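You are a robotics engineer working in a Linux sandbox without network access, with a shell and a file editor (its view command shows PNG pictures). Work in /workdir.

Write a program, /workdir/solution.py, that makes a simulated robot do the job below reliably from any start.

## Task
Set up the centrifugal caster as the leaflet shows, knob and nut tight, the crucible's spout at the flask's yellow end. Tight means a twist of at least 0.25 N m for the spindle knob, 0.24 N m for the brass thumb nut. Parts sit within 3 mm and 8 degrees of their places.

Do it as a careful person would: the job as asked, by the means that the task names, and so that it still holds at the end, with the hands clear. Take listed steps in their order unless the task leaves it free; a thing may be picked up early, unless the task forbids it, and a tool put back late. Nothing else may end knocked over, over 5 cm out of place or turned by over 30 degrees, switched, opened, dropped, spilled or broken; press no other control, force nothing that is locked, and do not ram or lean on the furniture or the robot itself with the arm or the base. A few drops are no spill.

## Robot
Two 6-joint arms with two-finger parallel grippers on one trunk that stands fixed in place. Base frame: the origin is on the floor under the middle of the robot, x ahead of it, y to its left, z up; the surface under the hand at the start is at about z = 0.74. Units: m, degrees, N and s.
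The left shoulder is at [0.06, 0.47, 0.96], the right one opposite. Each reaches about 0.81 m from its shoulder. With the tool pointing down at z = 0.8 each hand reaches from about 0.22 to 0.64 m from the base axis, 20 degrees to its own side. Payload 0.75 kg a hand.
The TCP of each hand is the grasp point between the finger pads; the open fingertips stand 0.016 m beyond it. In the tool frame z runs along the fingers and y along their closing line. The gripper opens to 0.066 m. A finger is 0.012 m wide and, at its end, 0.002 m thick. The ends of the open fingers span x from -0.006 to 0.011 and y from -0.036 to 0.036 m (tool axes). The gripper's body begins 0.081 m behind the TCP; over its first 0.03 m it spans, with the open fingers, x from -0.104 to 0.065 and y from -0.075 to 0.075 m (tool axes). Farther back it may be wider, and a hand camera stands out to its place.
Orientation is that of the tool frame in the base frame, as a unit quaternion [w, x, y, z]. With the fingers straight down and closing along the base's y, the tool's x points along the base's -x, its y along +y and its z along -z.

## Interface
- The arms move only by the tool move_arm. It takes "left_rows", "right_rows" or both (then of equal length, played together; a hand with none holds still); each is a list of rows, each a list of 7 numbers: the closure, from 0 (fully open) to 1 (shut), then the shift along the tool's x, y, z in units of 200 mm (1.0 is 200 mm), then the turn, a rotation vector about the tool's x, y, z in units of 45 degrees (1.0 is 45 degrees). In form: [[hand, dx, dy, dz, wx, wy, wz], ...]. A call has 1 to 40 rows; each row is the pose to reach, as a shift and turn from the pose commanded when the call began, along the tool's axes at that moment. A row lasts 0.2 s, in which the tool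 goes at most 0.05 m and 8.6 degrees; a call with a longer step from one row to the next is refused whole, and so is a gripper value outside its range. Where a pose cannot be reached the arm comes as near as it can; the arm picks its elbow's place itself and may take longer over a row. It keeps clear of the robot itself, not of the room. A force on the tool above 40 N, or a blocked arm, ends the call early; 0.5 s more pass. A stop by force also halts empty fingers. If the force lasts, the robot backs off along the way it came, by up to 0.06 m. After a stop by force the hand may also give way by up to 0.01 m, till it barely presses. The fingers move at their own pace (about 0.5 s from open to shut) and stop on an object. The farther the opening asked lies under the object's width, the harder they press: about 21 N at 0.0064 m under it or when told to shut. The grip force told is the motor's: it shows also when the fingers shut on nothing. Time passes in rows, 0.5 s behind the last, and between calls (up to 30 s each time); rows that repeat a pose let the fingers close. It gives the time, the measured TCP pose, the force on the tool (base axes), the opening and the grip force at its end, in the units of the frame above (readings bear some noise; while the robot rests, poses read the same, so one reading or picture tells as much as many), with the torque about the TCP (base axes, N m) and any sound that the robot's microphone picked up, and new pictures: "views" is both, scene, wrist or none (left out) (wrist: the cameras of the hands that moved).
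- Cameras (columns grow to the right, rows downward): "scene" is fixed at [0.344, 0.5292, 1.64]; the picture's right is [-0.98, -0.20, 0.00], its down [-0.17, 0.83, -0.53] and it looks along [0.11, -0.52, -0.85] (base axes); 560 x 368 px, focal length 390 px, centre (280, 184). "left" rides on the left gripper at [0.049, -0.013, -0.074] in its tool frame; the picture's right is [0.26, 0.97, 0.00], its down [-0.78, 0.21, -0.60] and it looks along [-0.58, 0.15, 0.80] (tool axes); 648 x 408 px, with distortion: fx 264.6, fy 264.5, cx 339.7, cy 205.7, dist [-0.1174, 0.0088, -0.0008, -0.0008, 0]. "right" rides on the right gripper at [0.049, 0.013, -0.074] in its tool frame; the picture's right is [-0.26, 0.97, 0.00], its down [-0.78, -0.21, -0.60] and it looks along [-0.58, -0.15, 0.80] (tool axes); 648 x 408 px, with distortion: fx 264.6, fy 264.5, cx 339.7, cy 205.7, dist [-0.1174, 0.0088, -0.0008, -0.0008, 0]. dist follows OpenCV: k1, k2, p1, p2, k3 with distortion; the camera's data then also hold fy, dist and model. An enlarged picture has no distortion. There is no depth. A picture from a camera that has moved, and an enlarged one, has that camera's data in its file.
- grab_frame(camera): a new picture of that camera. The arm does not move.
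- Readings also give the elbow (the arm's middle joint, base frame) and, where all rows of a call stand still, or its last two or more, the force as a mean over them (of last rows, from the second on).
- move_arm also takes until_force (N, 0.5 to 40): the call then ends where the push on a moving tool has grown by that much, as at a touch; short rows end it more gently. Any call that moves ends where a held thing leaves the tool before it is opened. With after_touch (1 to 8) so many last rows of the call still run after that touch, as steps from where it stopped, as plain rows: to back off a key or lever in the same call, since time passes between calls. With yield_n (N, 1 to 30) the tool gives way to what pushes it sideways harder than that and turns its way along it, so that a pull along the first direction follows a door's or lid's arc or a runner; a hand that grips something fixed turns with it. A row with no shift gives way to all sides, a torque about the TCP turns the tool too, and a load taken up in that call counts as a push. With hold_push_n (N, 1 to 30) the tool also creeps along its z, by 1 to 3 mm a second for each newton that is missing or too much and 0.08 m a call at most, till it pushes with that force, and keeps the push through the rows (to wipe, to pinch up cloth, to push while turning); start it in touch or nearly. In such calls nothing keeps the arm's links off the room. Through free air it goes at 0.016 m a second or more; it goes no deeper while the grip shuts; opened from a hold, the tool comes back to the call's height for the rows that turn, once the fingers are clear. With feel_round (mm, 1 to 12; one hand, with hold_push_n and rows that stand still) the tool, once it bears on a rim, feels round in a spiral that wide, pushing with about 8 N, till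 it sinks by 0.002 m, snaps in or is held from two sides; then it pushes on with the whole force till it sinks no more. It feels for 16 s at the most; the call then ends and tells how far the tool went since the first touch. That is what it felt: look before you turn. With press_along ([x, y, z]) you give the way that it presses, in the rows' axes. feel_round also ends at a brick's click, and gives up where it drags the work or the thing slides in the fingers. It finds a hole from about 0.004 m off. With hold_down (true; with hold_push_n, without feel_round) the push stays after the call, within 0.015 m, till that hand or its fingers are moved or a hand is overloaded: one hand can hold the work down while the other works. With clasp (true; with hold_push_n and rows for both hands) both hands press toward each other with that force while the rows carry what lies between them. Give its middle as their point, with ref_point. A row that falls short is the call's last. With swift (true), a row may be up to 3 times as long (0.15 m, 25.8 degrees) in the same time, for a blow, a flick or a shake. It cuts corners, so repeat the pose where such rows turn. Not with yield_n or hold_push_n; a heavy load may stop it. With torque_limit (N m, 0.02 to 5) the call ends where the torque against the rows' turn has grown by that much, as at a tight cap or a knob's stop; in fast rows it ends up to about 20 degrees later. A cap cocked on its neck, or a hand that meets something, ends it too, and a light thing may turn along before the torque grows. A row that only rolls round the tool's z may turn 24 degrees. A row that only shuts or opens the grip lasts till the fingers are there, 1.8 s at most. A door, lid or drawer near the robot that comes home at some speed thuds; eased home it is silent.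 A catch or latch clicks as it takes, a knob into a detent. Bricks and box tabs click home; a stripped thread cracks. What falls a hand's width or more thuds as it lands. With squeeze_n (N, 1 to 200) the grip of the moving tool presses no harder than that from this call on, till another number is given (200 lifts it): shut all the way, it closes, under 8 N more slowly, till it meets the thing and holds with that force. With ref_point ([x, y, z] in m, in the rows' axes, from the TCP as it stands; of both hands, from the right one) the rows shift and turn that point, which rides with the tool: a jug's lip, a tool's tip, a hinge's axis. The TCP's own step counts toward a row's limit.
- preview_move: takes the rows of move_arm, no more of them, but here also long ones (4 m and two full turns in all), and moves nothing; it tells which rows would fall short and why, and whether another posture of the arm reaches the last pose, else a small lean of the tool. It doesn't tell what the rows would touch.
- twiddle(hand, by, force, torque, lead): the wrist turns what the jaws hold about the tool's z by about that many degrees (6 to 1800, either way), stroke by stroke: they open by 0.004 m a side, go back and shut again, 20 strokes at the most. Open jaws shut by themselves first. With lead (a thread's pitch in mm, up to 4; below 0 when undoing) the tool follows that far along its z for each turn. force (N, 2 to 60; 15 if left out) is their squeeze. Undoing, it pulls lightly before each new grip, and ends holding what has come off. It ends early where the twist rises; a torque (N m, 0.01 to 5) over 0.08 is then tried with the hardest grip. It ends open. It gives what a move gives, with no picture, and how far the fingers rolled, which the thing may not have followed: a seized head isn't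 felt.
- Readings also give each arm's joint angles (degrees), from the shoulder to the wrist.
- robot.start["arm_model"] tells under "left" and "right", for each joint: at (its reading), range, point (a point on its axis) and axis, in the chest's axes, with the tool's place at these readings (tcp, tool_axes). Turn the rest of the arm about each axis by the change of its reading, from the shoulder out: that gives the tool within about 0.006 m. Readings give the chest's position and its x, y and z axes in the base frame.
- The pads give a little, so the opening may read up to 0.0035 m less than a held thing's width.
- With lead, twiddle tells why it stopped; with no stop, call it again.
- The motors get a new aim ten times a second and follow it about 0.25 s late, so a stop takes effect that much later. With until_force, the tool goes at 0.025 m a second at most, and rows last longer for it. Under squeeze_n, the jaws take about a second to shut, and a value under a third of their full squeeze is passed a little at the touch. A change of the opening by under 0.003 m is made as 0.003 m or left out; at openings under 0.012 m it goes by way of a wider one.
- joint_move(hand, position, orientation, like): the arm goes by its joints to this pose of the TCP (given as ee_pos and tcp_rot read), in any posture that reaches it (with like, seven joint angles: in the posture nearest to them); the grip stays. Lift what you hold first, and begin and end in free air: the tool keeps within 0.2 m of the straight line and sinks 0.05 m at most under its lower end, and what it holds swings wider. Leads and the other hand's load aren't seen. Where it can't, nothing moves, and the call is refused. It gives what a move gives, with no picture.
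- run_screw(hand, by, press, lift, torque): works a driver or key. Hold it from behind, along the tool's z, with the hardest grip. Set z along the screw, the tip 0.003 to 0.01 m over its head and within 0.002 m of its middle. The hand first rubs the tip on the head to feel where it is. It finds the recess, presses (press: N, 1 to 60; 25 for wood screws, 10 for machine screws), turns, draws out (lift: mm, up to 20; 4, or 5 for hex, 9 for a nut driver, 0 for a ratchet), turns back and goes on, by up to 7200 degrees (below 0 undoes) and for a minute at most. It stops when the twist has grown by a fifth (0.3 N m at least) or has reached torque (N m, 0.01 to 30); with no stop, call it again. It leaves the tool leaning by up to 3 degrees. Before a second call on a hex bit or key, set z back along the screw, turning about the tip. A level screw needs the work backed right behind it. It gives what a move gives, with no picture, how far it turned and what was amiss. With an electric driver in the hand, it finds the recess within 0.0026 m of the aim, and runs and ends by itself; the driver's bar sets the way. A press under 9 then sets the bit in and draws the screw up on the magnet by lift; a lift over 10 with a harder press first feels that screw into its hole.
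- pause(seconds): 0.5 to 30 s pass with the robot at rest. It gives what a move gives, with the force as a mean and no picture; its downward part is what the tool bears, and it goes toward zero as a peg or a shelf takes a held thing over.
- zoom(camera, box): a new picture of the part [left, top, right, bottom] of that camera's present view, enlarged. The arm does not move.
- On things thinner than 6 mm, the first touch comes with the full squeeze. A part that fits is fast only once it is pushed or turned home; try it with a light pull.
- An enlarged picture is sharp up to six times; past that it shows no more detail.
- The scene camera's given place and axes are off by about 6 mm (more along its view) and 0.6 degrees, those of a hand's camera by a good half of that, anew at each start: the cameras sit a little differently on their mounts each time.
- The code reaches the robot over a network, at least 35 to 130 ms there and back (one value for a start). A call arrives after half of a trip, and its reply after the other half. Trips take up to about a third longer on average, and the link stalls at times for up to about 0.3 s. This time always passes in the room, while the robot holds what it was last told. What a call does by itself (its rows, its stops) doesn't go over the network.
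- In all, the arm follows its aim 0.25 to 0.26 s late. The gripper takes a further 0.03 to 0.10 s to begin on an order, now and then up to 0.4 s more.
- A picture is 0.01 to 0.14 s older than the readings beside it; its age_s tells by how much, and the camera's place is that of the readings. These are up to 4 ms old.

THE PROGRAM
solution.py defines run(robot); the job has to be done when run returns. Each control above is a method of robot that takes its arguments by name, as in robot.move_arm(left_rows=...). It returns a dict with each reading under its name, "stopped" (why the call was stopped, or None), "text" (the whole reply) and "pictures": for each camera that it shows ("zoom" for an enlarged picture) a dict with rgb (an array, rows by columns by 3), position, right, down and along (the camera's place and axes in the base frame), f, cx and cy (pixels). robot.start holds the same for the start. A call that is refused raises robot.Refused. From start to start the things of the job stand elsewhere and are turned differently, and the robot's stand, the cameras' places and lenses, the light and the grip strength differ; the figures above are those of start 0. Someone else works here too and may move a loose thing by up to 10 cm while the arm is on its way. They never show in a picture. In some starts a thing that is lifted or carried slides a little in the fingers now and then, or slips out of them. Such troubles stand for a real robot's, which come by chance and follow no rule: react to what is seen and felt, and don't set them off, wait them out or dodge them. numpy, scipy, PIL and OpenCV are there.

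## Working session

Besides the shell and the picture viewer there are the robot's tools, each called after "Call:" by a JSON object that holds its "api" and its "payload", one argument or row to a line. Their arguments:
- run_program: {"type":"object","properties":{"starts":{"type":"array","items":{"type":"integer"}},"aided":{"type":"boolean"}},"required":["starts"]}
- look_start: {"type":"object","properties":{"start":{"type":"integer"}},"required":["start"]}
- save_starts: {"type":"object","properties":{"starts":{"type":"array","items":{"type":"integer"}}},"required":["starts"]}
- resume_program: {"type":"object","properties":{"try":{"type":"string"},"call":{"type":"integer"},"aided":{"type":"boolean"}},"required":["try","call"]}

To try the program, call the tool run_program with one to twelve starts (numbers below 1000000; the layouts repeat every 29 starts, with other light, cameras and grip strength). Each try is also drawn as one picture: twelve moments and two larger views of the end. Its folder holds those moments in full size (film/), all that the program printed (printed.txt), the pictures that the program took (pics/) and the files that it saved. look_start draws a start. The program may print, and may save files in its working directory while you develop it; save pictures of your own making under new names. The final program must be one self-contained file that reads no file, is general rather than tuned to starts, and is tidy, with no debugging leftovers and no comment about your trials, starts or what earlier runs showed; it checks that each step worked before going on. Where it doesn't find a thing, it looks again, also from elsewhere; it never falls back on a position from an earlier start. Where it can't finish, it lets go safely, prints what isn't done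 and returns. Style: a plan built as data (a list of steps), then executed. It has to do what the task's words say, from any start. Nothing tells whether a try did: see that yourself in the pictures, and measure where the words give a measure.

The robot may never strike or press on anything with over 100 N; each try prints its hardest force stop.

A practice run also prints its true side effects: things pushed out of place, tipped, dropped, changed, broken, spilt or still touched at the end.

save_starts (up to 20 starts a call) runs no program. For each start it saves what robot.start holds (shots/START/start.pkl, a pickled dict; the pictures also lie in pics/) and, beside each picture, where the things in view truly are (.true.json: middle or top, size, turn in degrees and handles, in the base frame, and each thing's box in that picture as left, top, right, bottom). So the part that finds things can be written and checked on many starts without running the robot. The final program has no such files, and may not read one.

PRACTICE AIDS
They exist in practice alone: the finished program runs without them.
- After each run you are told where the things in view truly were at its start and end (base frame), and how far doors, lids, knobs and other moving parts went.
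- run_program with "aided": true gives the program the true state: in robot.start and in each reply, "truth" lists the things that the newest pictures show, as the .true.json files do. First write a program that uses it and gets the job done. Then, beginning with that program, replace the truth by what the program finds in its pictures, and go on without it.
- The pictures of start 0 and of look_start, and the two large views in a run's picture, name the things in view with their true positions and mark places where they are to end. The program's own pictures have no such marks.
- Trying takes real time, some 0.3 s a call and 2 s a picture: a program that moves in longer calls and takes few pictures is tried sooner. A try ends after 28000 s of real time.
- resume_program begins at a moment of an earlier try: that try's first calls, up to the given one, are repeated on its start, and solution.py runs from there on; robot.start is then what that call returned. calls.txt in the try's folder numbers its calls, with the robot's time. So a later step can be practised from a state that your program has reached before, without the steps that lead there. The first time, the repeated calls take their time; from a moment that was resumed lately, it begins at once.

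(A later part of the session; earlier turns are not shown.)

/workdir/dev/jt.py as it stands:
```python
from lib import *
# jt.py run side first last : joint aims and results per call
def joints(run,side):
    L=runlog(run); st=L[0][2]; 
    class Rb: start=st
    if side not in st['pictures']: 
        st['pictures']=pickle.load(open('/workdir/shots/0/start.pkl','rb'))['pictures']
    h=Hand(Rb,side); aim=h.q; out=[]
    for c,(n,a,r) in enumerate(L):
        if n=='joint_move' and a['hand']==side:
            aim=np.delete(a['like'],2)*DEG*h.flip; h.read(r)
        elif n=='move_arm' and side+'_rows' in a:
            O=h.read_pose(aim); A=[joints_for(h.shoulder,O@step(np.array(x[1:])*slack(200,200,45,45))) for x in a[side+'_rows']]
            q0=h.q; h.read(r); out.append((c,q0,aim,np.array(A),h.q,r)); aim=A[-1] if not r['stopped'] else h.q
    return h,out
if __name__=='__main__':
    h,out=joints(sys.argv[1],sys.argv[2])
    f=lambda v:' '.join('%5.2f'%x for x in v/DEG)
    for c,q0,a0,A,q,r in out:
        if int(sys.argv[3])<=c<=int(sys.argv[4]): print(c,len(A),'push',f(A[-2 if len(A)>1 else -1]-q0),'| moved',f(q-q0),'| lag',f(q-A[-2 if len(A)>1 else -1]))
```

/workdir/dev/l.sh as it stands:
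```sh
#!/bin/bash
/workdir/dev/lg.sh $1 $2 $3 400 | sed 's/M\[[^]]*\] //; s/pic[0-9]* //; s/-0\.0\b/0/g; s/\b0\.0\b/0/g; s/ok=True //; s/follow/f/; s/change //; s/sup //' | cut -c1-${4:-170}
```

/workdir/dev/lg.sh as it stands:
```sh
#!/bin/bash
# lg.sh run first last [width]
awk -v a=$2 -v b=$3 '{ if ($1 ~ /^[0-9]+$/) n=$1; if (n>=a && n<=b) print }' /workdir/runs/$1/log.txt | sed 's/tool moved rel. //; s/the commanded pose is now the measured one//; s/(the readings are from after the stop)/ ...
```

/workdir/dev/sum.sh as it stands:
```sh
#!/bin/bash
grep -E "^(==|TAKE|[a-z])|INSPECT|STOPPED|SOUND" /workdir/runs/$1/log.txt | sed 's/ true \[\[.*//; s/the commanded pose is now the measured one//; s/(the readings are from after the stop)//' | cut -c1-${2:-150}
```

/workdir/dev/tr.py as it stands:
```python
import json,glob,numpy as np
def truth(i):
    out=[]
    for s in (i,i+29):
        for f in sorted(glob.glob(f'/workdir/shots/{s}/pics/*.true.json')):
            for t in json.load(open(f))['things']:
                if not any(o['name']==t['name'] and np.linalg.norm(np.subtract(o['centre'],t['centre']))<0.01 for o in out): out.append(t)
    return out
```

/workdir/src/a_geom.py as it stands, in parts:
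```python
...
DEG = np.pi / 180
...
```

```bash
cd /workdir/dev; cat > t50.py <<'EOF'
from jt import *
h,out=joints('029_start68','right')
for c,q0,a0,A,q,r in out:
    if c in (1005,1010):
        print(c,'q0',q0/DEG); print((A[:10]/DEG).round(1)); print('end',(q/DEG).round(1))
EOF
python3 t50.py; cd ..; dev/l.sh 029_start68 845 897 170 | cut -c1-165
```

```text
1005 q0 [ 23.1743  53.4881  35.0227  44.4048  70.2186 -81.2859]
[[ 23.2  52.4  33.5  44.9  70.3 -80.7]
 [ 23.2  52.4  33.5  44.9  70.3 -80.7]
 [ 24.8  47.5  39.8  43.4  62.8 -77.2]
 [ 26.3  45.6  44.   41.6  56.1 -72.9]
 [ 27.8  44.2  47.4  39.3  49.9 -67.7]
 [ 29.3  43.   50.4  36.   44.  -61.4]
 [ 30.9  42.   52.9  31.6  38.6 -53.8]
 [ 32.5  41.2  55.1  25.7  33.9 -44.6]
 [ 34.1  40.6  57.   17.9  30.  -33.3]
 [ 35.7  40.2  58.7   8.   27.2 -19.9]]
end [ 29.1  51.   51.   35.6  44.3 -61.5]
1010 q0 [ 28.9644  47.5701  43.2094  32.112   51.8199 -54.9942]
[[ 29.   45.6  42.8  32.3  51.5 -54.6]
 [ 29.   45.6  42.8  32.3  51.5 -54.6]
 [ 30.7  42.7  46.5  28.2  45.5 -47.8]
 [ 32.3  41.6  49.5  23.1  40.4 -39.7]
 [ 33.9  40.7  52.2  16.5  36.1 -30.1]
 [ 35.5  40.1  54.4   8.3  32.8 -18.7]
 [ 37.1  39.6  56.3  -1.5  30.8  -5.7]
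 [ 38.8  39.3  57.9 -12.1  30.3   8. ]
 [ 40.4  39.1  59.3 -22.4  31.7  21.6]
 [ 42.1  39.1  60.4 -31.3  34.   34. ]]
end [ 56.8  57.8  60.5 -52.3  71.1 101.7]
  845 r held crucible 0.65/208 (4.4 -0.6 -1.5)(0.1 5.9 0.4) at (593.8 -22.4 830.5) tilt 5.9 true [[0.609, -0.019, 0.858] y-88.0 t21 z[0.834, 0.883]]
  845 r arm 0.81/248 (-1.6 1.1 0.6)(0 -0.4 -0.1)
  846 r f 4 to (580.5 -20.8 851.0) miss (0.7 -0.5 0.3)(0.1 -0.1 -0.2) F(4.7 6.8 -3.1) gap 51.7/22.6
  847 r held crucible 0.44/160 (-2.7 -0.4 -0.5)(-2.7 -1.1 -2.9) at (598.5 -21.9 826.8) tilt 2.2 true [[0.612, -0.019, 0.852] y-88.0 t27 z[0.826, 0.877]]
  847 r arm 0.78/232 (0.7 -0.1 0.3)(-0.1 0.3 0.4)
  848 r f 2 to (580.4 -20.0 848.6) miss (0.2 -0.3 -1.2)(-0.7 -0.2 0) F(-2.1 -1.9 1.4) gap 51.7/21.9
  849 r held crucible 0.66/75 (-1.5 -0.1 -0.6)(-0.3 0.1 -0.7) at (597.3 -21.9 824.2) tilt 1.0 true [[0.61, -0.02, 0.847] y-92.0 t26 z[0.821, 0.873]]
  849 r arm 0.80/259 (-0.4 0.4 0)(0 0 0)
  850 r f 2 to (580.8 -20.0 845.0) miss (1.1 0.1 3.0)(-0.2 -0.4 0) F(-3.6 -5.5 1.1) gap 51.7/21.9
  851 r f 2 to (580.8 -20.0 845.0) miss (1.6 0.1 2.8)(-0.4 -0.6 -0.1) F(1.8 2.2 -1.1) gap 51.7/22.3
  852 r held crucible 0.63/156 (-0.1 0.1 0.2)(-0.3 -0.9 0) at (599.7 -21.3 824.7) tilt 1.7 true [[0.612, -0.02, 0.848] y-92.0 t27 z[0.821, 0.874]]
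  852 r arm 0.78/257 (0 0.1 0.1)(0 0 0.1)
  853 r f 6 to (580.8 -19.9 845.9) miss (0.7 -0.1 2.6)(0.5 -0.2 -0.1) F(5.1 3.7 -3.3) gap 51.7/21.3
  854 r held crucible 0.63/155 (-0.1 0.1 0.7)(-0.1 -1.0 0.1) at (598.8 -21.0 825.1) tilt 1.6 true [[0.611, -0.02, 0.848] y-93.0 t26 z[0.821, 0.874]]
  854 r arm 0.78/221 (0.1 -0.1 -0.1)(0 0 0.2)
  855 r f 6 to (580.5 -19.8 846.3) miss (1.3 2.5 6.7)(0.6 -0.8 -0.2) F(5.2 6.5 -0.4) gap 51.7/21.9
  856 r held crucible 0.61/170 (0.1 0.1 0)(-1.4 -0.6 -0.3) at (599.0 -18.2 829.3) tilt 1.9 true [[0.612, -0.017, 0.852] y-93.0 t25 z[0.825, 0.879]]
  856 r arm 0.85/223 (-0.1 0 0.1)(0 0 -0.1)
  857 r f 6 to (581.0 -19.4 846.6) miss (0.8 1.4 6.9)(0.4 -0.4 0.1) F(-2.9 -3.9 0) gap 51.7/21.8
  858 r held crucible 0.60/184 (-0.4 -0.2 -0.1)(1.7 0.2 0.1) at (598.7 -19.5 830.2) tilt 0.4 true [[0.611, -0.018, 0.852] y-94.0 t24 z[0.826, 0.879]]
  858 r arm 0.83/230 (-0.3 0.1 -0.2)(0 -0.2 0.1)
  859 r f 6 to (580.8 -19.8 846.3) miss (2.4 1.5 7.0)(0.4 -0.5 0) F(-1.6 -3.9 1.0) gap 51.7/22.0
  860 r held crucible 0.53/170 (-0.4 -0.2 0.2)(2.9 -0.1 0.8) at (600.7 -19.8 830.1) tilt 0.7 true [[0.613, -0.018, 0.852] y-93.0 t25 z[0.825, 0.878]]
  860 r arm 0.88/234 (-0.2 0 0.2)(0 0 -0.1)
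  861 r f 6 to (580.5 -20.4 845.9) miss (2.6 3.1 7.2)(0.8 -0.8 -0.1) F(4.1 6.1 0.8) gap 51.7/21.5
  862 r held crucible 0.61/173 (-0.6 0.1 0.8)(1.8 0.1 1.5) at (601.5 -17.5 830.2) tilt 2.0 true [[0.613, -0.016, 0.852] y-90.0 t25 z[0.825, 0.878]]
  862 r arm 0.86/230 (0.2 -0.1 0.2)(0 0.1 -0.1)
  863 r f 6 to (579.4 -20.8 845.3) miss (2.9 2.4 8.0)(0.9 -0.8 -0.2) F(2.3 1.7 2.2) gap 51.7/21.4
  864 r held crucible 0.59/181 (-0.2 0.3 0.6)(-1.1 -0.8 0.2) at (601.2 -17.8 830.9) tilt 2.4 true [[0.612, -0.017, 0.852] y-88.0 t25 z[0.826, 0.879]]
  864 r arm 0.92/233 (0.3 -0.1 -0.2)(0 0.1 -0.2)
  865 r f 6 to (579.0 -20.6 845.5) miss (2.7 2.4 8.1)(0.7 -0.9 -0.2) F(0.8 2.3 0.4) gap 51.7/22.1
  866 r held crucible 0.54/186 (-1.2 0.4 1.3)(2.7 -3.1 2.8) at (602.2 -17.9 831.9) tilt 4.9 true [[0.612, -0.017, 0.852] y-88.0 t24 z[0.826, 0.878]]
  866 r arm 0.82/254 (-0.2 0 -0.1)(0 -0.2 0.1)
  867 r f 6 to (578.6 -21.4 845.7) miss (2.5 2.6 8.8)(0.9 -0.8 -0.2) F(7.1 8.4 1.6) gap 51.7/22.2
  868 r grip 63 F(-2.1 -3.6 0.7) gap 62.6/0.1
  869 r f 5 to (581.0 -18.8 879.6) miss (0.4 0.2 2.8)(0.2 -0.4 0.1) F(1.9 2.9 -1.2) gap 62.6/0
  870 r arm 0.79/242 (0.3 0.8 0.4)(-0.1 0.3 -0.7)
  871 r crucible ok=False 0.52/208 (0 0 0)(0 0 0)
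  872 r crucible 0.48/249 (-0.2 0.7 2.2)(1.4 -0.2 -3.9)
  INSPECT crucible miss (-2.5 2.4 7.4)(0.2 -0.3 2.7) 0.48 true [[0.614, -0.02, 0.845] y-84.0 t15 z[0.822, 0.868]]
fit the crucible: the crucible does not sit right
== RECOVER: call 872 t=1381.4
  873 l grip 60 F(1.0 -0.2 1.0) gap 60.2/0.1
  874 r grip 66 F(1.3 4.2 -1.2) gap 65.6/0
  875 r f 7 to (581.7 -18.7 942.1) miss (1.3 1.2 3.8)(0.2 -0.3 -0.2) F(-4.1 -7.6 -0.2) gap 65.6/0.2
TAKE crucible r cost 7.2 w53 lean 48 cant 0 slant 0 at (599.8 -18.9 829.0) to (597.5 -21.3 821.6)
  876 r f 8 to (579.9 -20.0 916.2) miss (0.3 1.0 -5.8)(-0.3 0.3 -0.1) F(7.1 9.9 -0.8) gap 65.6/0
  877 r crucible 0.59/232 (-2.3 3.7 3.1)(-0.4 0.6 -1.9)
  878 r f 4 to (582.7 -23.3 880.3) miss (1.5 1.0 1.5)(0.3 -0.1 -0.1) F(-5.2 -5.7 -0.6) gap 65.6/0.1
  879 r crucible 0.49/249 (-0.2 -0.4 0.3)(-0.5 0.3 0.2)
  880 r f 3 to (583.0 -23.1 860.1) miss (3.1 1.1 10.1)(-0.2 -1.3 0.1) F(5.6 8.9 4.3) gap 66.0/0.9
  881 r f 2 to (583.0 -23.1 860.1) miss (2.7 1.2 9.9)(-0.2 -1.3 0.6) F(-0.1 2.1 5.2) gap 66.0/1.1
  882 r f 2 to (583.0 -23.1 860.1) miss (0.4 1.4 7.7)(0 -0.7 0.5) F(5.5 9.0 5.0) gap 66.0/1.1
  883 r f 1 to (583.0 -23.1 860.1) miss (0.5 1.4 7.7)(0.2 -0.8 0.5) F(-1.8 -0.3 6.0) gap 66.0/1.4
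  884 r f 1 to (583.0 -23.1 860.1) miss (0.3 1.5 7.4)(0.7 -0.6 0.1) F(-5.7 -6.4 4.2) gap 66.0/0
  885 r crucible 0.48/234 (3.6 1.6 -1.3)(-0.4 0.7 -5.3)
  886 r f 4 to (579.3 -25.6 855.9) miss (0 2.0 8.8)(0.6 -0.3 0.1) F(-7.8 -7.1 4.0) gap 66.0/0.1
  887 r f 3 to (579.3 -25.6 855.9) miss (1.6 1.6 7.9)(0.2 -0.9 0) F(-0.6 2.6 8.7) gap 66.0/0.9
  888 r f 3 to (579.3 -25.6 855.9) miss (2.0 -0.3 6.8)(-0.3 -0.7 0.4) F(-4.7 -3.5 7.3) gap 66.0/1.4
  889 r f 3 to (579.3 -25.6 855.9) miss (-1.8 -1.1 -10.4)(0.6 1.0 -0.9) F(0.7 -0.2 1.5) gap 65.6/0
  890 r f 4 to (579.3 -25.6 855.9) miss (-0.6 -0.9 -1.6)(0.7 0.3 -0.6) F(4.0 5.4 0.6) gap 65.6/0
  891 r grip 0 F(3.1 3.3 1.9) gap 52.0/21.6
  892 r f 3 to (578.3 -26.5 875.3) miss (-0.6 -0.6 -5.3)(0.4 0.6 -0.5) F(5.0 6.7 -0.9) gap 52.0/22.5
  893 r held crucible 0.51/218 (-5.5 2.1 6.7)(-5.6 -19.2 -2.3) at (607.1 -19.8 845.0) tilt 21.0 true [[0.613, -0.02, 0.863] y-75.0 t20 z[0.838, 0.887]]
  894 r f 2 to (577.7 -27.1 889.9) miss (-1.2 -2.5 -2.9)(0.4 0.6 -0.3) F(5.8 6.1 -0.8) gap 52.0/22.4
  895 r f 9 to (570.6 -28.1 889.8) miss (-1.8 -0.9 -19.8)(-0.8 1.6 -0.3) F(11.2 13.2 -1.8) gap 52.0/22.1
fit the crucible: the right hand was held up
== RECOVER: call 895 t=1414.4
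  896 l grip 66 F(-2.3 0.5 -1.5) gap 66.0/0.1
  897 r f 6 to (567.7 -30.1 929.0) miss (-0.1 1.6 0.2)(0.5 -0.1 0) F(2.5 3.5 0.7) gap 52.0/22.0
```

```bash
cd /workdir; cat src/f_find.py; cat dev/t20.py
```

```text
# ------------------------------------------------------------------ finding things on the bench

CELL = 2.5 * MM
GRID = np.stack(np.meshgrid(np.arange(0.1, 0.85, CELL), np.arange(-0.65, 0.65, CELL), indexing="ij"), -1)
TINT = np.array([[1 / 3, 1 / 3, 1 / 3], [1, -1, 0], [0, 1, -1]], np.float32)


def flattened(T, z=BENCH):
    return pose((T[0, 3], T[1, 3], z), rz(yaw_of(T)))


def covered(picture, carrier, bodies):
    """The pixels that these bodies take up, and a little more."""
    mask = np.zeros(picture.rgb.shape[:2], np.uint8)
    for body in bodies:
        for solid in body.shape.solids:
            corners = apply(in_camera(picture, carrier, body), solid.corners)
            if corners[:, 2].max() > 0.02:
                cv2.fillConvexPoly(mask, cv2.convexHull(picture.project(corners).astype(np.int32)), 1)
    return cv2.dilate(mask, np.ones((5, 5), np.uint8)) > 0


def likeness(tints, tint):
    leeway = np.array([0.28, 0.05 + 0.25 * abs(tint[1]), 0.05 + 0.25 * abs(tint[2])], np.float32)
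    return np.exp(-0.5 * (((tints - np.float32(tint)) / leeway) ** 2).sum(-1))


class PlanView:
    """A picture laid out on the bench as tints, without what the `known` bodies take up."""

    def __init__(self, picture, carrier, known):
        camera = carrier @ picture.mount
        self.eye = camera[:3, 3]
        points = apply(inv(camera), np.dstack([GRID, np.full(GRID.shape[:2], BENCH)]))
        uv = picture.project(points).astype(np.float32)
        free = cv2.remap(np.uint8(~covered(picture, carrier, known)), uv, None, cv2.INTER_NEAREST) > 0
        self.seen = free & picture.shows(uv) & (norm(GRID - self.eye[:2]) < 1.5 * (self.eye[2] - BENCH))
        tints = cv2.remap(picture.tone, uv, None, cv2.INTER_LINEAR) @ TINT.T
        plain = self.seen & (norm(tints[..., 1:]) < 0.15) & (tints[..., 0] > 4.4)
        self.bench = np.median(tints[plain], 0) if plain.any() else np.float32([5, 0, 0])
        self.tints = (tints - self.bench) * self.seen[..., None]
        around = cv2.medianBlur(np.uint8((self.tints[..., 0] * 100 + 128).clip(0, 255)), 41) / 100 - 1.28
        self.odd = 1 - np.exp(-((self.tints[..., 0] - around) / 0.1) ** 2 - (norm(self.tints[..., 1:]) / 0.1) ** 2)

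    def guesses(self, kind, most=4):
        """For each patch that has the tint and size of this kind, the poses that would explain it."""
        middle, (length, width) = np.array(kind.patch[:3]) * MM, np.array(kind.patch[3:]) * MM
        nearer = 1 - middle[2] / (self.eye[2] - BENCH)
        like = np.float32(likeness(self.tints, kind.tint) * self.odd - 0.25) * self.seen
        count = int(np.ceil((120 if length > 0.2 else 36) / kind.symmetry))
        yaws = np.arange(count) * 2 * np.pi / kind.symmetry / count
        half = int((np.hypot(length, width) / 2 + 0.02) / CELL / nearer)
        cells = np.stack(np.mgrid[-half:half + 1, -half:half + 1], -1) * CELL * nearer
        scores = []
        for yaw in yaws:
            out = (abs(cells @ rz(yaw)[:2, :2]) - (length / 2, width / 2)).max(-1)
            inner, ring = out <= 0, (out > 3 * MM) & (out < 14 * MM)
            scores.append(cv2.filter2D(like, -1, np.float32(inner / inner.sum() - ring / ring.sum())))
        best = np.max(scores, 0)
        for _ in range(most):
            cell = np.unravel_index(best.argmax(), best.shape)
            if best[cell] < 0.15:
                return
            spot = np.r_[self.eye[:2] + (GRID[cell] - self.eye[:2]) * nearer, BENCH + middle[2]]
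            yield [pose(spot, rz(yaw)) @ pose(-middle) for yaw, score in zip(yaws, scores)
                   if score[cell] > 0.75 * best[cell]]
            best[norm(GRID - GRID[cell]) < 0.02 + width / 2] = 0


def snap(picture, carrier, body, poses, screens, reach):
    """Give the body the best of these poses, shifted by up to `reach` onto the picture's edges."""
    best, camera = (-1.0, poses[0]), carrier @ picture.mount
    for T in poses:
        body.T = T
        points, uv, normal = outline(picture, carrier, body, screens, 120)
        if len(points) > 15:
            scale = picture.f / np.median(apply(in_camera(picture, carrier, body), points)[:, 2])
            shift, score = best_shift(picture, uv, normal, reach * scale, max(1, round(1.4 * MM * scale)))
            axes = picture.mount if body.held else camera
            if score > best[0]:
                best = score, pose(axes[:3, :2] @ shift / scale) @ body.T
    body.T = best[1]
    return best[0]


def slide_along(picture, carrier, body, screens, reach):
    """Shift a long body along itself till its marks lie on the picture's edges."""
    marks = Body(body.name, body.T, shape=body.shape.marks)
    snap(picture, carrier, marks, [body.T @ pose((x, 0, 0)) for x in np.arange(-reach, reach, 3 * MM)], screens, 2 * MM)
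    body.T = marks.T


def marks_support(picture, carrier, body, screens):
    """How much of what tells a part's ends apart is in the picture; not a number where that is hidden."""
    marks = Body(body.name, body.T, shape=body.shape.marks)
    fit([picture], carrier, slack(), {marks: slack(0.5, 0.5)}, [other for other in screens if other is not body], 4)
    return marks.support if marks.seen > 12 else np.nan


def share_seen(picture, carrier, body, screens):
    eye = inv(in_camera(picture, carrier, body))[:3, 3]
    facing = body.shape.facing(eye)[:, :3]
    whole = (~body.shape.hides(eye, facing, -0.15 * MM)).sum()
    return len(outline(picture, carrier, body, screens, len(facing))[0]) / max(whole, 1)


def pin_contrast(picture, hand, T):
    """How uneven the picture is on the hub where a base at T would have its drive pin."""
    pin, hub, spindle = (covered(picture, hand.T, [Body("pin", T, shape=add_pin(Shape(), *sizes))])
                         for sizes in ((24, 0, 3.5, 62, 71), (0, 0, 32, 60.7, 62), (0, 0, 7.5, 62, 102)))
    tones = picture.blurred(1.0).mean(2)[pin & hub & ~spindle & ~covered(picture, hand.T, [hand.jaws()])]
    return tones.std() + 0.01 if len(tones) > 0.3 * pin.sum() else np.nan


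def leaflet_in(pictures, camera, base):
    """The upright sheet behind the base whose outline the pictures show best: its score and pose."""
    maps = np.max([picture.edge_maps(1) for picture in pictures], 0)
    corners = np.array([(0, -210, 3), (0, 210, 3), (132, 210, 265), (132, -210, 265)]) * MM
    sides = np.linspace(corners, np.roll(corners, -1, 0), 20, axis=1)
    spots = base.T[:3, 3] + np.mgrid[0.07:0.36:0.005, -0.3:0.3:0.005, 0:1].reshape(3, -1).T
    results = []
    for yaw in np.arange(-30, 31, 1.5) * DEG:
        uv = pictures[-1].project(apply(inv(camera), spots[:, None, None] + sides @ rz(yaw).T))
        du, dv = np.moveaxis(uv[:, :, -1:] - uv[:, :, :1], -1, 0)
        shown = pictures[-1].shows(uv)
        u, v = np.moveaxis((uv + 0.5).astype(int) * shown[..., None], -1, 0)
        scores = (maps[np.round(np.arctan2(du, -dv) * 8 / np.pi).astype(int) % 8, v, u] * shown).mean((1, 2))
        results.append((scores.max(), pose(spots[scores.argmax()], rz(yaw))))
    return max(results, key=itemgetter(0))


from sim import *
def dry(P,only=99):
    out=[]
    def shift(part,m): out.append(f"<{part.name} {gs(m)} to {m.goal[:2,3].round(2)} y{yaw_of(m.goal)/DEG:.0f}>"); part.T=m.goal
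    P.shift=shift; P.slide=lambda part,m:(out.append('slide'),shift(part,m))
    if only>1: P.make_room_for(None); out.append('|')
    for task in FITS[:only]:
        part=P.part_for(task); seat=P.seat_of(task); goal=raised(seat.T,-task.thread*MM)
        try:
            m=P.ready_move(part,seat.T,seat.entries[0]+0.03)
            if m.cost>3.5 or m.grasp.slant or only==1: out.append(f"{task.part} {gs(m)};")
        except Trouble as e: out.append(f"**{task.part} {'no ideal' if not next(moves(P,part,None,goal),None) else 'no pick'}**")
        if task.thread:
            part.T=raised(goal,0.009)
            try: h,g,(a,b)=P.stroke_for(part); out+=[f"[{h.side[0]} l{np.arcsin(-g.G[2,0])/DEG:.0f} {(a-b)/DEG:.0f}]"]*int(a-b<1.5)
            except Trouble: out.append('**stroke**')
        part.T=goal; P.attach(part)
    return ' '.join(out)
def chart(P,extra=(),s=900):
    im=np.full((int(.75*s),int(1.1*s),3),255,np.uint8); f=lambda p:np.c_[(0.55-p[:,1])*s,(0.85-p[:,0])*s].astype(np.int32)
    cv2.polylines(im,[f(np.array([[.178,-.55],[.178,.55]]))],False,(0,0,255))
    for b,c in [(b,(0,0,0)) for b in P.things()]+[(b,(255,0,0)) for b in extra]:
        for so in b.shape.solids: cv2.polylines(im,[cv2.convexHull(f(apply(b.T,so.corners)))],True,c)
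    return im
if __name__=='__main__':
  for i in map(int,sys.argv[1:]):
    t0=time.time(); print(i,np.round(BASES[i],3),dry(fake(i),int(os.environ.get('ONLY',99))),f'{time.time()-t0:.0f}s',flush=True)
```

```bash
cd /workdir; grep -l -E "left the tool|is not in the fingers" runs/0[12]*/log.txt | while read f; do echo "$f: $(grep -E "^[a-z].*(left the tool|is not in the fingers)" $f | cut -c1-60 | tr '\n' ';')"; done; dev/l.sh 029_start68 496 520 170 | cut -c1-165; ls runs | sed 's/_.*//' | uniq -c | tr '\n' ' '
```

```text
runs/014_start4/log.txt: 
runs/016_start12/log.txt: 
runs/021_start2/log.txt: 
runs/026_start61/log.txt: fit the large weight: the left arm stopped: stopped in row 6;
runs/026_start68/log.txt: fit the arm: the left arm stopped: stopped in row 32 (left h;
runs/028_start48/log.txt: fit the arm: the right arm stopped: stopped in row 6 (right ;
runs/029_start68/log.txt: fit the arm: the left arm stopped: stopped in row 21 (left h;fit the small weight: the left arm stopped: stopped in row 5;
  496 l small weight 0.97/184 (0 0 -0.2)(-0.1 0.1 0.1)
  497 l f 2 to (600.2 248.9 762.8) miss (0.4 0.1 0.5)(0.2 -0.1 0.3) F(-4.6 2.5 0.1) gap 58.5/0
  498 l small weight 0.98/184 (0 0.1 0)(0 0 0)
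  499 l f 2 to (600.1 248.9 758.8) miss (0 -0.7 -1.8)(0.2 0 0.2) F(1.6 -0.8 -0.7) gap 58.5/0.1
  500 l f 1 to (600.1 248.9 758.8) miss (-1.3 -0.6 -1.7)(-0.1 0.3 -0.1) F(6.0 -2.3 -2.1) gap 58.5/0.1
  501 l f 1 to (600.1 248.9 758.8) miss (1.1 -0.5 1.9)(0 -0.4 0.1) F(1.5 0.8 0.1) gap 58.5/0
  502 l f 1 to (600.1 248.9 758.8) miss (-0.2 0.2 0)(0.1 0.1 0.1) F(-4.0 0.9 0.2) gap 58.5/0.1
  503 l grip 0 F(-4.4 1.5 0.3) gap 39.4/21.9
   STOPPED move_arm stopped in row 5 (left hand): the held thing left the tool; 
  504 l f 3 to (600.2 249.1 781.2) miss (0.1 -1.0 1.8)(-0.3 -0.1 -0.2) F(2.2 -1.2 -1.6) gap 0/12.0
fit the small weight: the left arm stopped: stopped in row 5 (left hand): the held thing left the tool; 
== RECOVER: call 504 t=793.0
  505 l grip 12 F(-2.3 0.9 -0.5) gap 11.9/0.1
  506 JUMP
  507 l grip 66 F(-3.1 0.2 -0.5) gap 65.6/0
  508 l f 18 to (520.0 300.0 1020.0) miss (1.1 0.2 2.9)(-0.3 -0.1 -0.3) F(6.6 -1.9 3.2) gap 65.6/0.1
TAKE small weight l cost 1.8 w40 lean 24 cant 0 slant 0 at (602.7 247.3 740.0) to (599.8 166.6 838.4)
  511 l grip 58 F(-3.6 0.6 -3.0) gap 57.5/0.1
  512 l f 16 to (602.0 247.8 818.7) miss (0.2 0.9 -0.7)(-0.1 0.2 0.1) F(-3.2 1.0 -1.6) gap 57.5/0
  513 l small weight 0.98/184 (2.0 -1.0 -0.2)(0 0 0)
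  514 l f 4 to (599.9 248.7 782.8) miss (-0.3 -0.2 -0.8)(0.1 0.3 0) F(-4.6 0.9 -0.3) gap 57.5/0.1
  515 l small weight 0.98/184 (0.1 0.3 0)(0 0 0)
  516 l f 3 to (599.8 248.5 762.8) miss (-0.9 0 -0.8)(0 0.2 0.2) F(4.4 -1.5 -1.4) gap 57.5/0
  517 l small weight 0.96/184 (0 -0.2 0)(0 0 0)
  518 l f 2 to (599.9 248.7 758.8) miss (1.3 -1.0 2.1)(0 -0.2 -0.1) F(-3.6 1.4 -0.9) gap 57.5/0.1
  519 l f 1 to (599.9 248.7 758.8) miss (0.8 -0.8 0.1)(0.1 0 -0.1) F(-5.0 1.5 -1.0) gap 57.5/0
  520 l grip 0 F(-3.3 1.2 0.2) gap 38.8/22.9
      1 002       1 004       1 005       1 006       1 007       1 008       2 009       1 010       1 011      12 012       3 013       2 014       1 015       3 016       1 017       1 018       2 019       1 020       4 021       1 022       1 023       1 024       6 025      12 026       2 027       3 028       6 029 
```

```bash
cd /workdir; for r in 014_start4 016_start12 021_start2 026_start61 026_start68 029_start68; do echo "#### $r"; grep -m1 -B5 -A3 "left the tool" runs/$r/log.txt | sed 's/M\[[^]]*\] //; s/pic[0-9]* //' | cut -c1-150; done; dev/sum.sh 029_start68 | head -20
```

```text
#### 014_start4
  63 r follow 4 to (250.2 -32.1 758.9) miss (-0.2 -0.0 9.5)(0.2 -0.2 0.2) F(-1.2 0.3 2.3) gap 58.0/0.0
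  64 r follow 4 to (250.2 -32.1 758.9) miss (-0.2 -0.2 9.3)(0.2 -0.2 0.1) F(-0.3 0.4 2.5) gap 58.0/0.1
  65 r follow 4 to (250.2 -32.1 758.9) miss (-0.2 -0.3 9.2)(0.2 -0.2 0.1) F(-0.4 0.3 2.3) gap 58.0/0.0
  66 r follow 4 to (250.2 -32.1 758.9) miss (-0.2 -0.5 9.0)(0.2 -0.2 0.1) F(0.2 -0.9 2.1) gap 58.0/0.1
  67 r grip 0 F(-2.0 -3.0 2.2) gap 39.8/33.0
   STOPPED move_arm stopped in row 4 (right hand): the held thing left the tool; the commanded pose is now the measured one
  68 r follow 4 to (250.0 -32.6 792.7) miss (3.6 6.8 7.8)(1.3 -0.9 0.0) F(-1.0 -2.5 0.1) gap 0.0/26.1
Traceback (most recent call last):
  File "solution.py", line 1280, in run
#### 016_start12
  42 l follow 2 to (285.8 67.7 758.4) miss (0.0 -0.2 -0.0)(-0.1 -0.0 -0.3) F(0.2 -0.6 -0.3) gap 54.1/0.1
  43 l grip 0 F(-2.2 1.1 0.0) gap 39.9/26.6
  44 l follow 4 to (286.2 67.4 783.5) miss (-0.1 0.8 -5.0)(0.3 0.4 0.1) F(0.8 -0.2 -7.0) gap 39.9/27.0
  45 l held arm sup 0.93/436 change (0.7 -0.1 -0.1)(0.3 -0.5 -0.2) at (284.4 90.9 760.0) tilt 0.8 true [[0.279, 0.079, 0.793] y-92.0 t0 z[0.76, 0.827]
== taken arm: call 45 t=60.4
   STOPPED move_arm stopped in row 6 (left hand): the held thing left the tool; the commanded pose is now the measured one
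  46 l follow 13 to (516.5 40.8 898.5) miss (-131.2 12.1 -62.8)(-1.2 0.1 -1.6) F(3.4 -2.0 0.6) gap 0.0/21.0
Traceback (most recent call last):
  File "solution.py", line 1289, in run
#### 021_start2
fit the arm: the right arm stopped: stopped in row 4 (right hand): the force on the tool passed its limit at 40 N (the readings are from after the sto
== RECOVER: call 130 t=191.1
   STOPPED move_arm stopped in row 4 (right hand): the force on the tool passed its limit at 40 N (the readings are from after the stop); the commande
  131 r follow 6 to (494.9 -33.0 893.2) miss (-0.5 0.0 -60.2)(0.1 0.3 -1.3) F(-9.4 -7.5 -5.9) gap 40.0/28.6
== RECOVER: call 131 t=192.3
   STOPPED move_arm stopped in row 8 (right hand): the held thing left the tool; the commanded pose is now the measured one
  132 r follow 6 to (494.4 -33.0 893.0) miss (-26.1 -25.8 -62.8)(-7.6 8.6 -0.0) F(-0.7 -3.8 7.5) gap 0.0/20.2
== RECOVER: call 132 t=194.5
  133 r grip 12 F(-10.7 -10.5 -0.7) gap 12.1/0.2
#### 026_start61
  436 l large weight ok=True sup 0.95/180 tool moved rel. (0.2 -0.1 -0.1)(-0.1 -0.1 0.0)
  437 l follow 2 to (419.3 23.0 758.7) miss (-0.9 0.3 0.8)(-0.0 0.1 -0.1) F(-4.6 4.2 -0.7) gap 66.1/0.0
  438 l grip 0 F(-1.0 -0.3 -0.2) gap 51.0/21.2
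  439 l follow 3 to (419.4 23.6 781.4) miss (0.4 0.4 -1.5)(0.1 0.1 0.2) F(-1.8 2.9 -2.4) gap 51.0/21.1
  440 l held large weight sup 0.92/162 change (0.6 0.1 -0.4)(-0.1 0.1 0.0) at (420.4 23.5 760.5) tilt 0.3 true [[0.426, 0.034, 0.767] y-156.0 t0 z[0.7
   STOPPED move_arm stopped in row 6 (left hand): the held thing left the tool; the commanded pose is now the measured one
  441 l follow 5 to (420.3 23.5 859.8) miss (0.9 -2.9 5.0)(-0.9 -0.4 0.1) F(-0.9 1.1 -0.1) gap 0.0/12.4
fit the large weight: the left arm stopped: stopped in row 6 (left hand): the held thing left the tool; the commanded pose is now the measured one
== RECOVER: call 441 t=698.1
#### 026_start68
  137 l held arm sup 0.92/448 change (0.5 0.1 -1.1)(0.0 0.2 0.1) at (574.8 57.3 860.2) tilt 0.2 true [[0.581, 0.051, 0.893] y-90.0 t0 z[0.86, 0.926]]
  137 l base ok=False sup 0.00/0 tool moved rel. (0.0 0.0 0.0)(0.0 0.0 -0.0)
  138 l follow 8 to (594.7 22.1 871.7) miss (1.7 0.4 -0.6)(-0.1 -0.1 0.3) F(-8.5 4.6 -6.5) gap 39.8/20.9
  139 l held arm sup 0.88/448 change (-0.4 -0.2 0.9)(0.4 -0.2 -0.3) at (599.5 41.4 847.5) tilt 4.6 true [[0.605, 0.038, 0.881] y-90.0 t5 z[0.84, 0.923
  139 l base ok=True sup 0.86/56 tool moved rel. (1.1 -0.3 0.1)(-0.2 0.0 0.2)
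   STOPPED move_arm stopped in row 32 (left hand): the held thing left the tool; the commanded pose is now the measured one
fit the arm: the left arm stopped: stopped in row 32 (left hand): the held thing left the tool; the commanded pose is now the measured one
  141 l grip 50 F(-11.6 6.3 0.4) gap 50.3/0.0
== RECOVER: call 141 t=221.8
#### 029_start68
  174 l held arm sup 0.82/411 change (-0.2 -0.2 0.4)(-0.3 -0.1 0.3) at (597.7 42.6 828.3) tilt 5.9 true [[0.604, 0.04, 0.862] y-90.0 t5 z[0.82, 0.904]
  174 l base ok=False sup 0.00/0 tool moved rel. (-0.0 0.0 0.0)(-0.0 -0.0 -0.0)
  175 l rub 3.5 (0.8 -4.2 16.8)->(-0.2 -1.7 -5.3) tilt 7.9 F(1.8 -4.6 -6.1) gap 39.8/21.5
  176 l held arm sup 0.89/316 change (1.4 0.3 1.0)(1.6 0.7 -0.7) at (596.5 43.9 805.9) tilt 6.3 true [[0.602, 0.041, 0.839] y-91.0 t6 z[0.797, 0.881]]
  176 l base ok=True sup 0.85/59 tool moved rel. (0.8 0.9 2.0)(0.2 -0.7 -0.2)
   STOPPED move_arm stopped in row 21 (left hand): the held thing left the tool; the commanded pose is now the measured one
fit the arm: the left arm stopped: stopped in row 21 (left hand): the held thing left the tool; the commanded pose is now the measured one
  178 l grip 50 F(-4.2 2.5 1.1) gap 50.0/0.2
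== RECOVER: call 178 t=292.9
== DONE locate base: call 15 t=21.5
== DONE find parts: call 61 t=82.1
TAKE small weight l cost 0.2 w40 lean 20 cant 0 slant 0 at (638.6 202.7 740.0) to (600.0 250.0 740.0)
== DONE make room for arm: call 79 t=109.9
TAKE arm r cost 48.2 w40 lean 16 cant 0 slant 0 at (514.2 -70.4 740.0) to (425.5 -107.2 740.0)
TAKE arm r cost 7.3 w40 lean 20 cant 0 slant 0 at (428.4 -106.8 740.0) to (440.0 50.0 740.0)
TAKE arm l cost 14.1 w40 lean 43 cant 8 slant 0 at (442.9 51.1 740.0) to (597.0 46.8 802.0)
fit the arm: the arm is not where it was
== RECOVER: call 116 t=180.7
TAKE arm l cost 52.3 w40 lean 24 cant 4 slant 0 at (466.2 23.8 740.0) to (461.4 132.7 740.0)
TAKE arm l cost 13.4 w40 lean 43 cant 8 slant 0 at (461.0 136.5 739.9) to (597.0 46.8 802.0)
   STOPPED move_arm stopped in row 21 (left hand): the held thing left the tool; 
fit the arm: the left arm stopped: stopped in row 21 (left hand): the held thing left the tool; 
== RECOVER: call 178 t=292.9
  INSPECT arm miss (0.2 1.5 -1.2)(1.0 0.5 -0.1) sup 0.77
== DONE fit arm: call 185 t=299.9
TAKE collar l cost 1.7 w32 lean 36 cant 0 slant 0 at (402.4 102.4 740.0) to (597.0 46.8 814.0)
  INSPECT collar miss (0.6 -0.1 0.7)(-0.3 0.3 0.0) sup 0.90
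== DONE fit collar: call 214 t=345.1
TAKE knob l cost 1.9 w41 lean 40 cant 0 slant 0 at (548.3 193.5 740.0) to (597.0 46.8 833.0)
```

```bash
cd /workdir; cat dev/replay.py dev/t42.py | head -60; cat dev/sim.py | head -40
```

```text
from lib import *
class Stop(Exception): pass
class Replay:
    "gives the logged replies back as long as the calls are of the same kind"
    Refused=type('Refused',(Exception,),{})
    def __init__(s,run,n=0):
        s.L=runlog(run); s.n=n; s.start=s.L[0][2]
        for c in s.start['pictures']: s.start['pictures'][c]['rgb']=cv2.imread(f'/workdir/runs/{run}/pics/000_{c}.png')[...,::-1].copy()
    def __getattr__(s,name):
        def f(**k):
            s.n+=1; n,a,r=s.L[s.n]
            if n!=name: raise Stop(f'{s.n}: {name} for {n}')
            if 'file' in r:
                for p in r['pictures'].values(): p['rgb']=cv2.imread(r['file'])[...,::-1].copy()
            return r
        return f
from replay import *
import lib
old=lib.Workplace.search
def search(self,hand,picture,name):
    if name=='base':
        screens, kind = self.screens(hand), KINDS[name]
        view = PlanView(picture, hand.T, [body for body in screens if body is not self.rest])
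        s=f'call {R.n} {hand.side} {hand.T[:2,3].round(2)}'
        for poses in view.guesses(kind, 8):
            body = Body(name, poses[0]); sc=snap(picture, hand.T, body, poses, screens, 0.01)
            if abs(body.T[1,3])<.2: s+=f' | {poses[0][:2,3].round(3)}>{body.T[:2,3].round(3)} {sc:.2f} {share_seen(picture,hand.T,body,screens):.2f}'
        print(s)
    return old(self,hand,picture,name)
lib.Workplace.search=search
for run in sys.argv[1:]:
    R=Replay(run); P=Job(R)
    try: P.find(None)
    except (Stop,Trouble) as e: print(e)
from lib import *
from tr import truth
OLD=pickle.load(open('/workdir/dev/bases.pkl','rb'))
def base_of(i):
    o=OLD[i][:2,3]; return np.round((o-0.005)/0.05)*0.05+0.005
if 0:
  for i in range(29):
    T=truth(i)+(truth(i+29) if i<11 else []); r=[t['centre'][1] for t in T if 'ring' in t['name']]
    print(i,OLD[i][:2,3].round(3),base_of(i),round(max(r)+0.47,3) if r else None,len([t for t in truth(i) if t['name'] in KIND]))
BASES={i:base_of(i) for i in range(29)}; BASES.update({10:(.605,.055),19:(.605,.005),20:(.555,.055),21:(.505,-.095),24:(.455,-.095),17:(.505,.055)})
def fake(i,base=None):
    st=pickle.load(open(f'/workdir/shots/{i}/start.pkl','rb')); P=Job(NS(start=st))
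    P.base=Body('base',pose((*(BASES[i] if base is None else base),BENCH),rz(-90*DEG)))
    P.loose=[Body(KIND[t['name']],tpose(t)) for t in truth(i) if t['name'] in KIND]
    if i==13: P.loose.append(Body('collar',pose((0.4,0.2,BENCH))))
    f=[b for b in P.loose if b.name=='flask'][0]; P.rest=Body('rest',flattened(f.T),shape=Shape(8).box(-35, 35, -36, 36, 0, 12))
    if os.path.exists('/workdir/dev/leaf.pkl'): P.leaflet=Body('leaflet',pickle.load(open('/workdir/dev/leaf.pkl','rb'))[i],shape=LEAFLET)
    return P
def gs(m):
    G=m.goal@m.grasp.G; z=G[:3,2]; y=G[:3,1]
    return f"{m.hand.side[0]}{m.cost:.1f} w{m.grasp.width*1e3:.0f} l{np.arcsin(-G[2,0])/DEG:.0f}"+(f" c{np.arcsin(y[2])/DEG:.0f}" if abs(y[2])>.02 else '')+(f" s{m.grasp.slant}" if m.grasp.slant else '')
```

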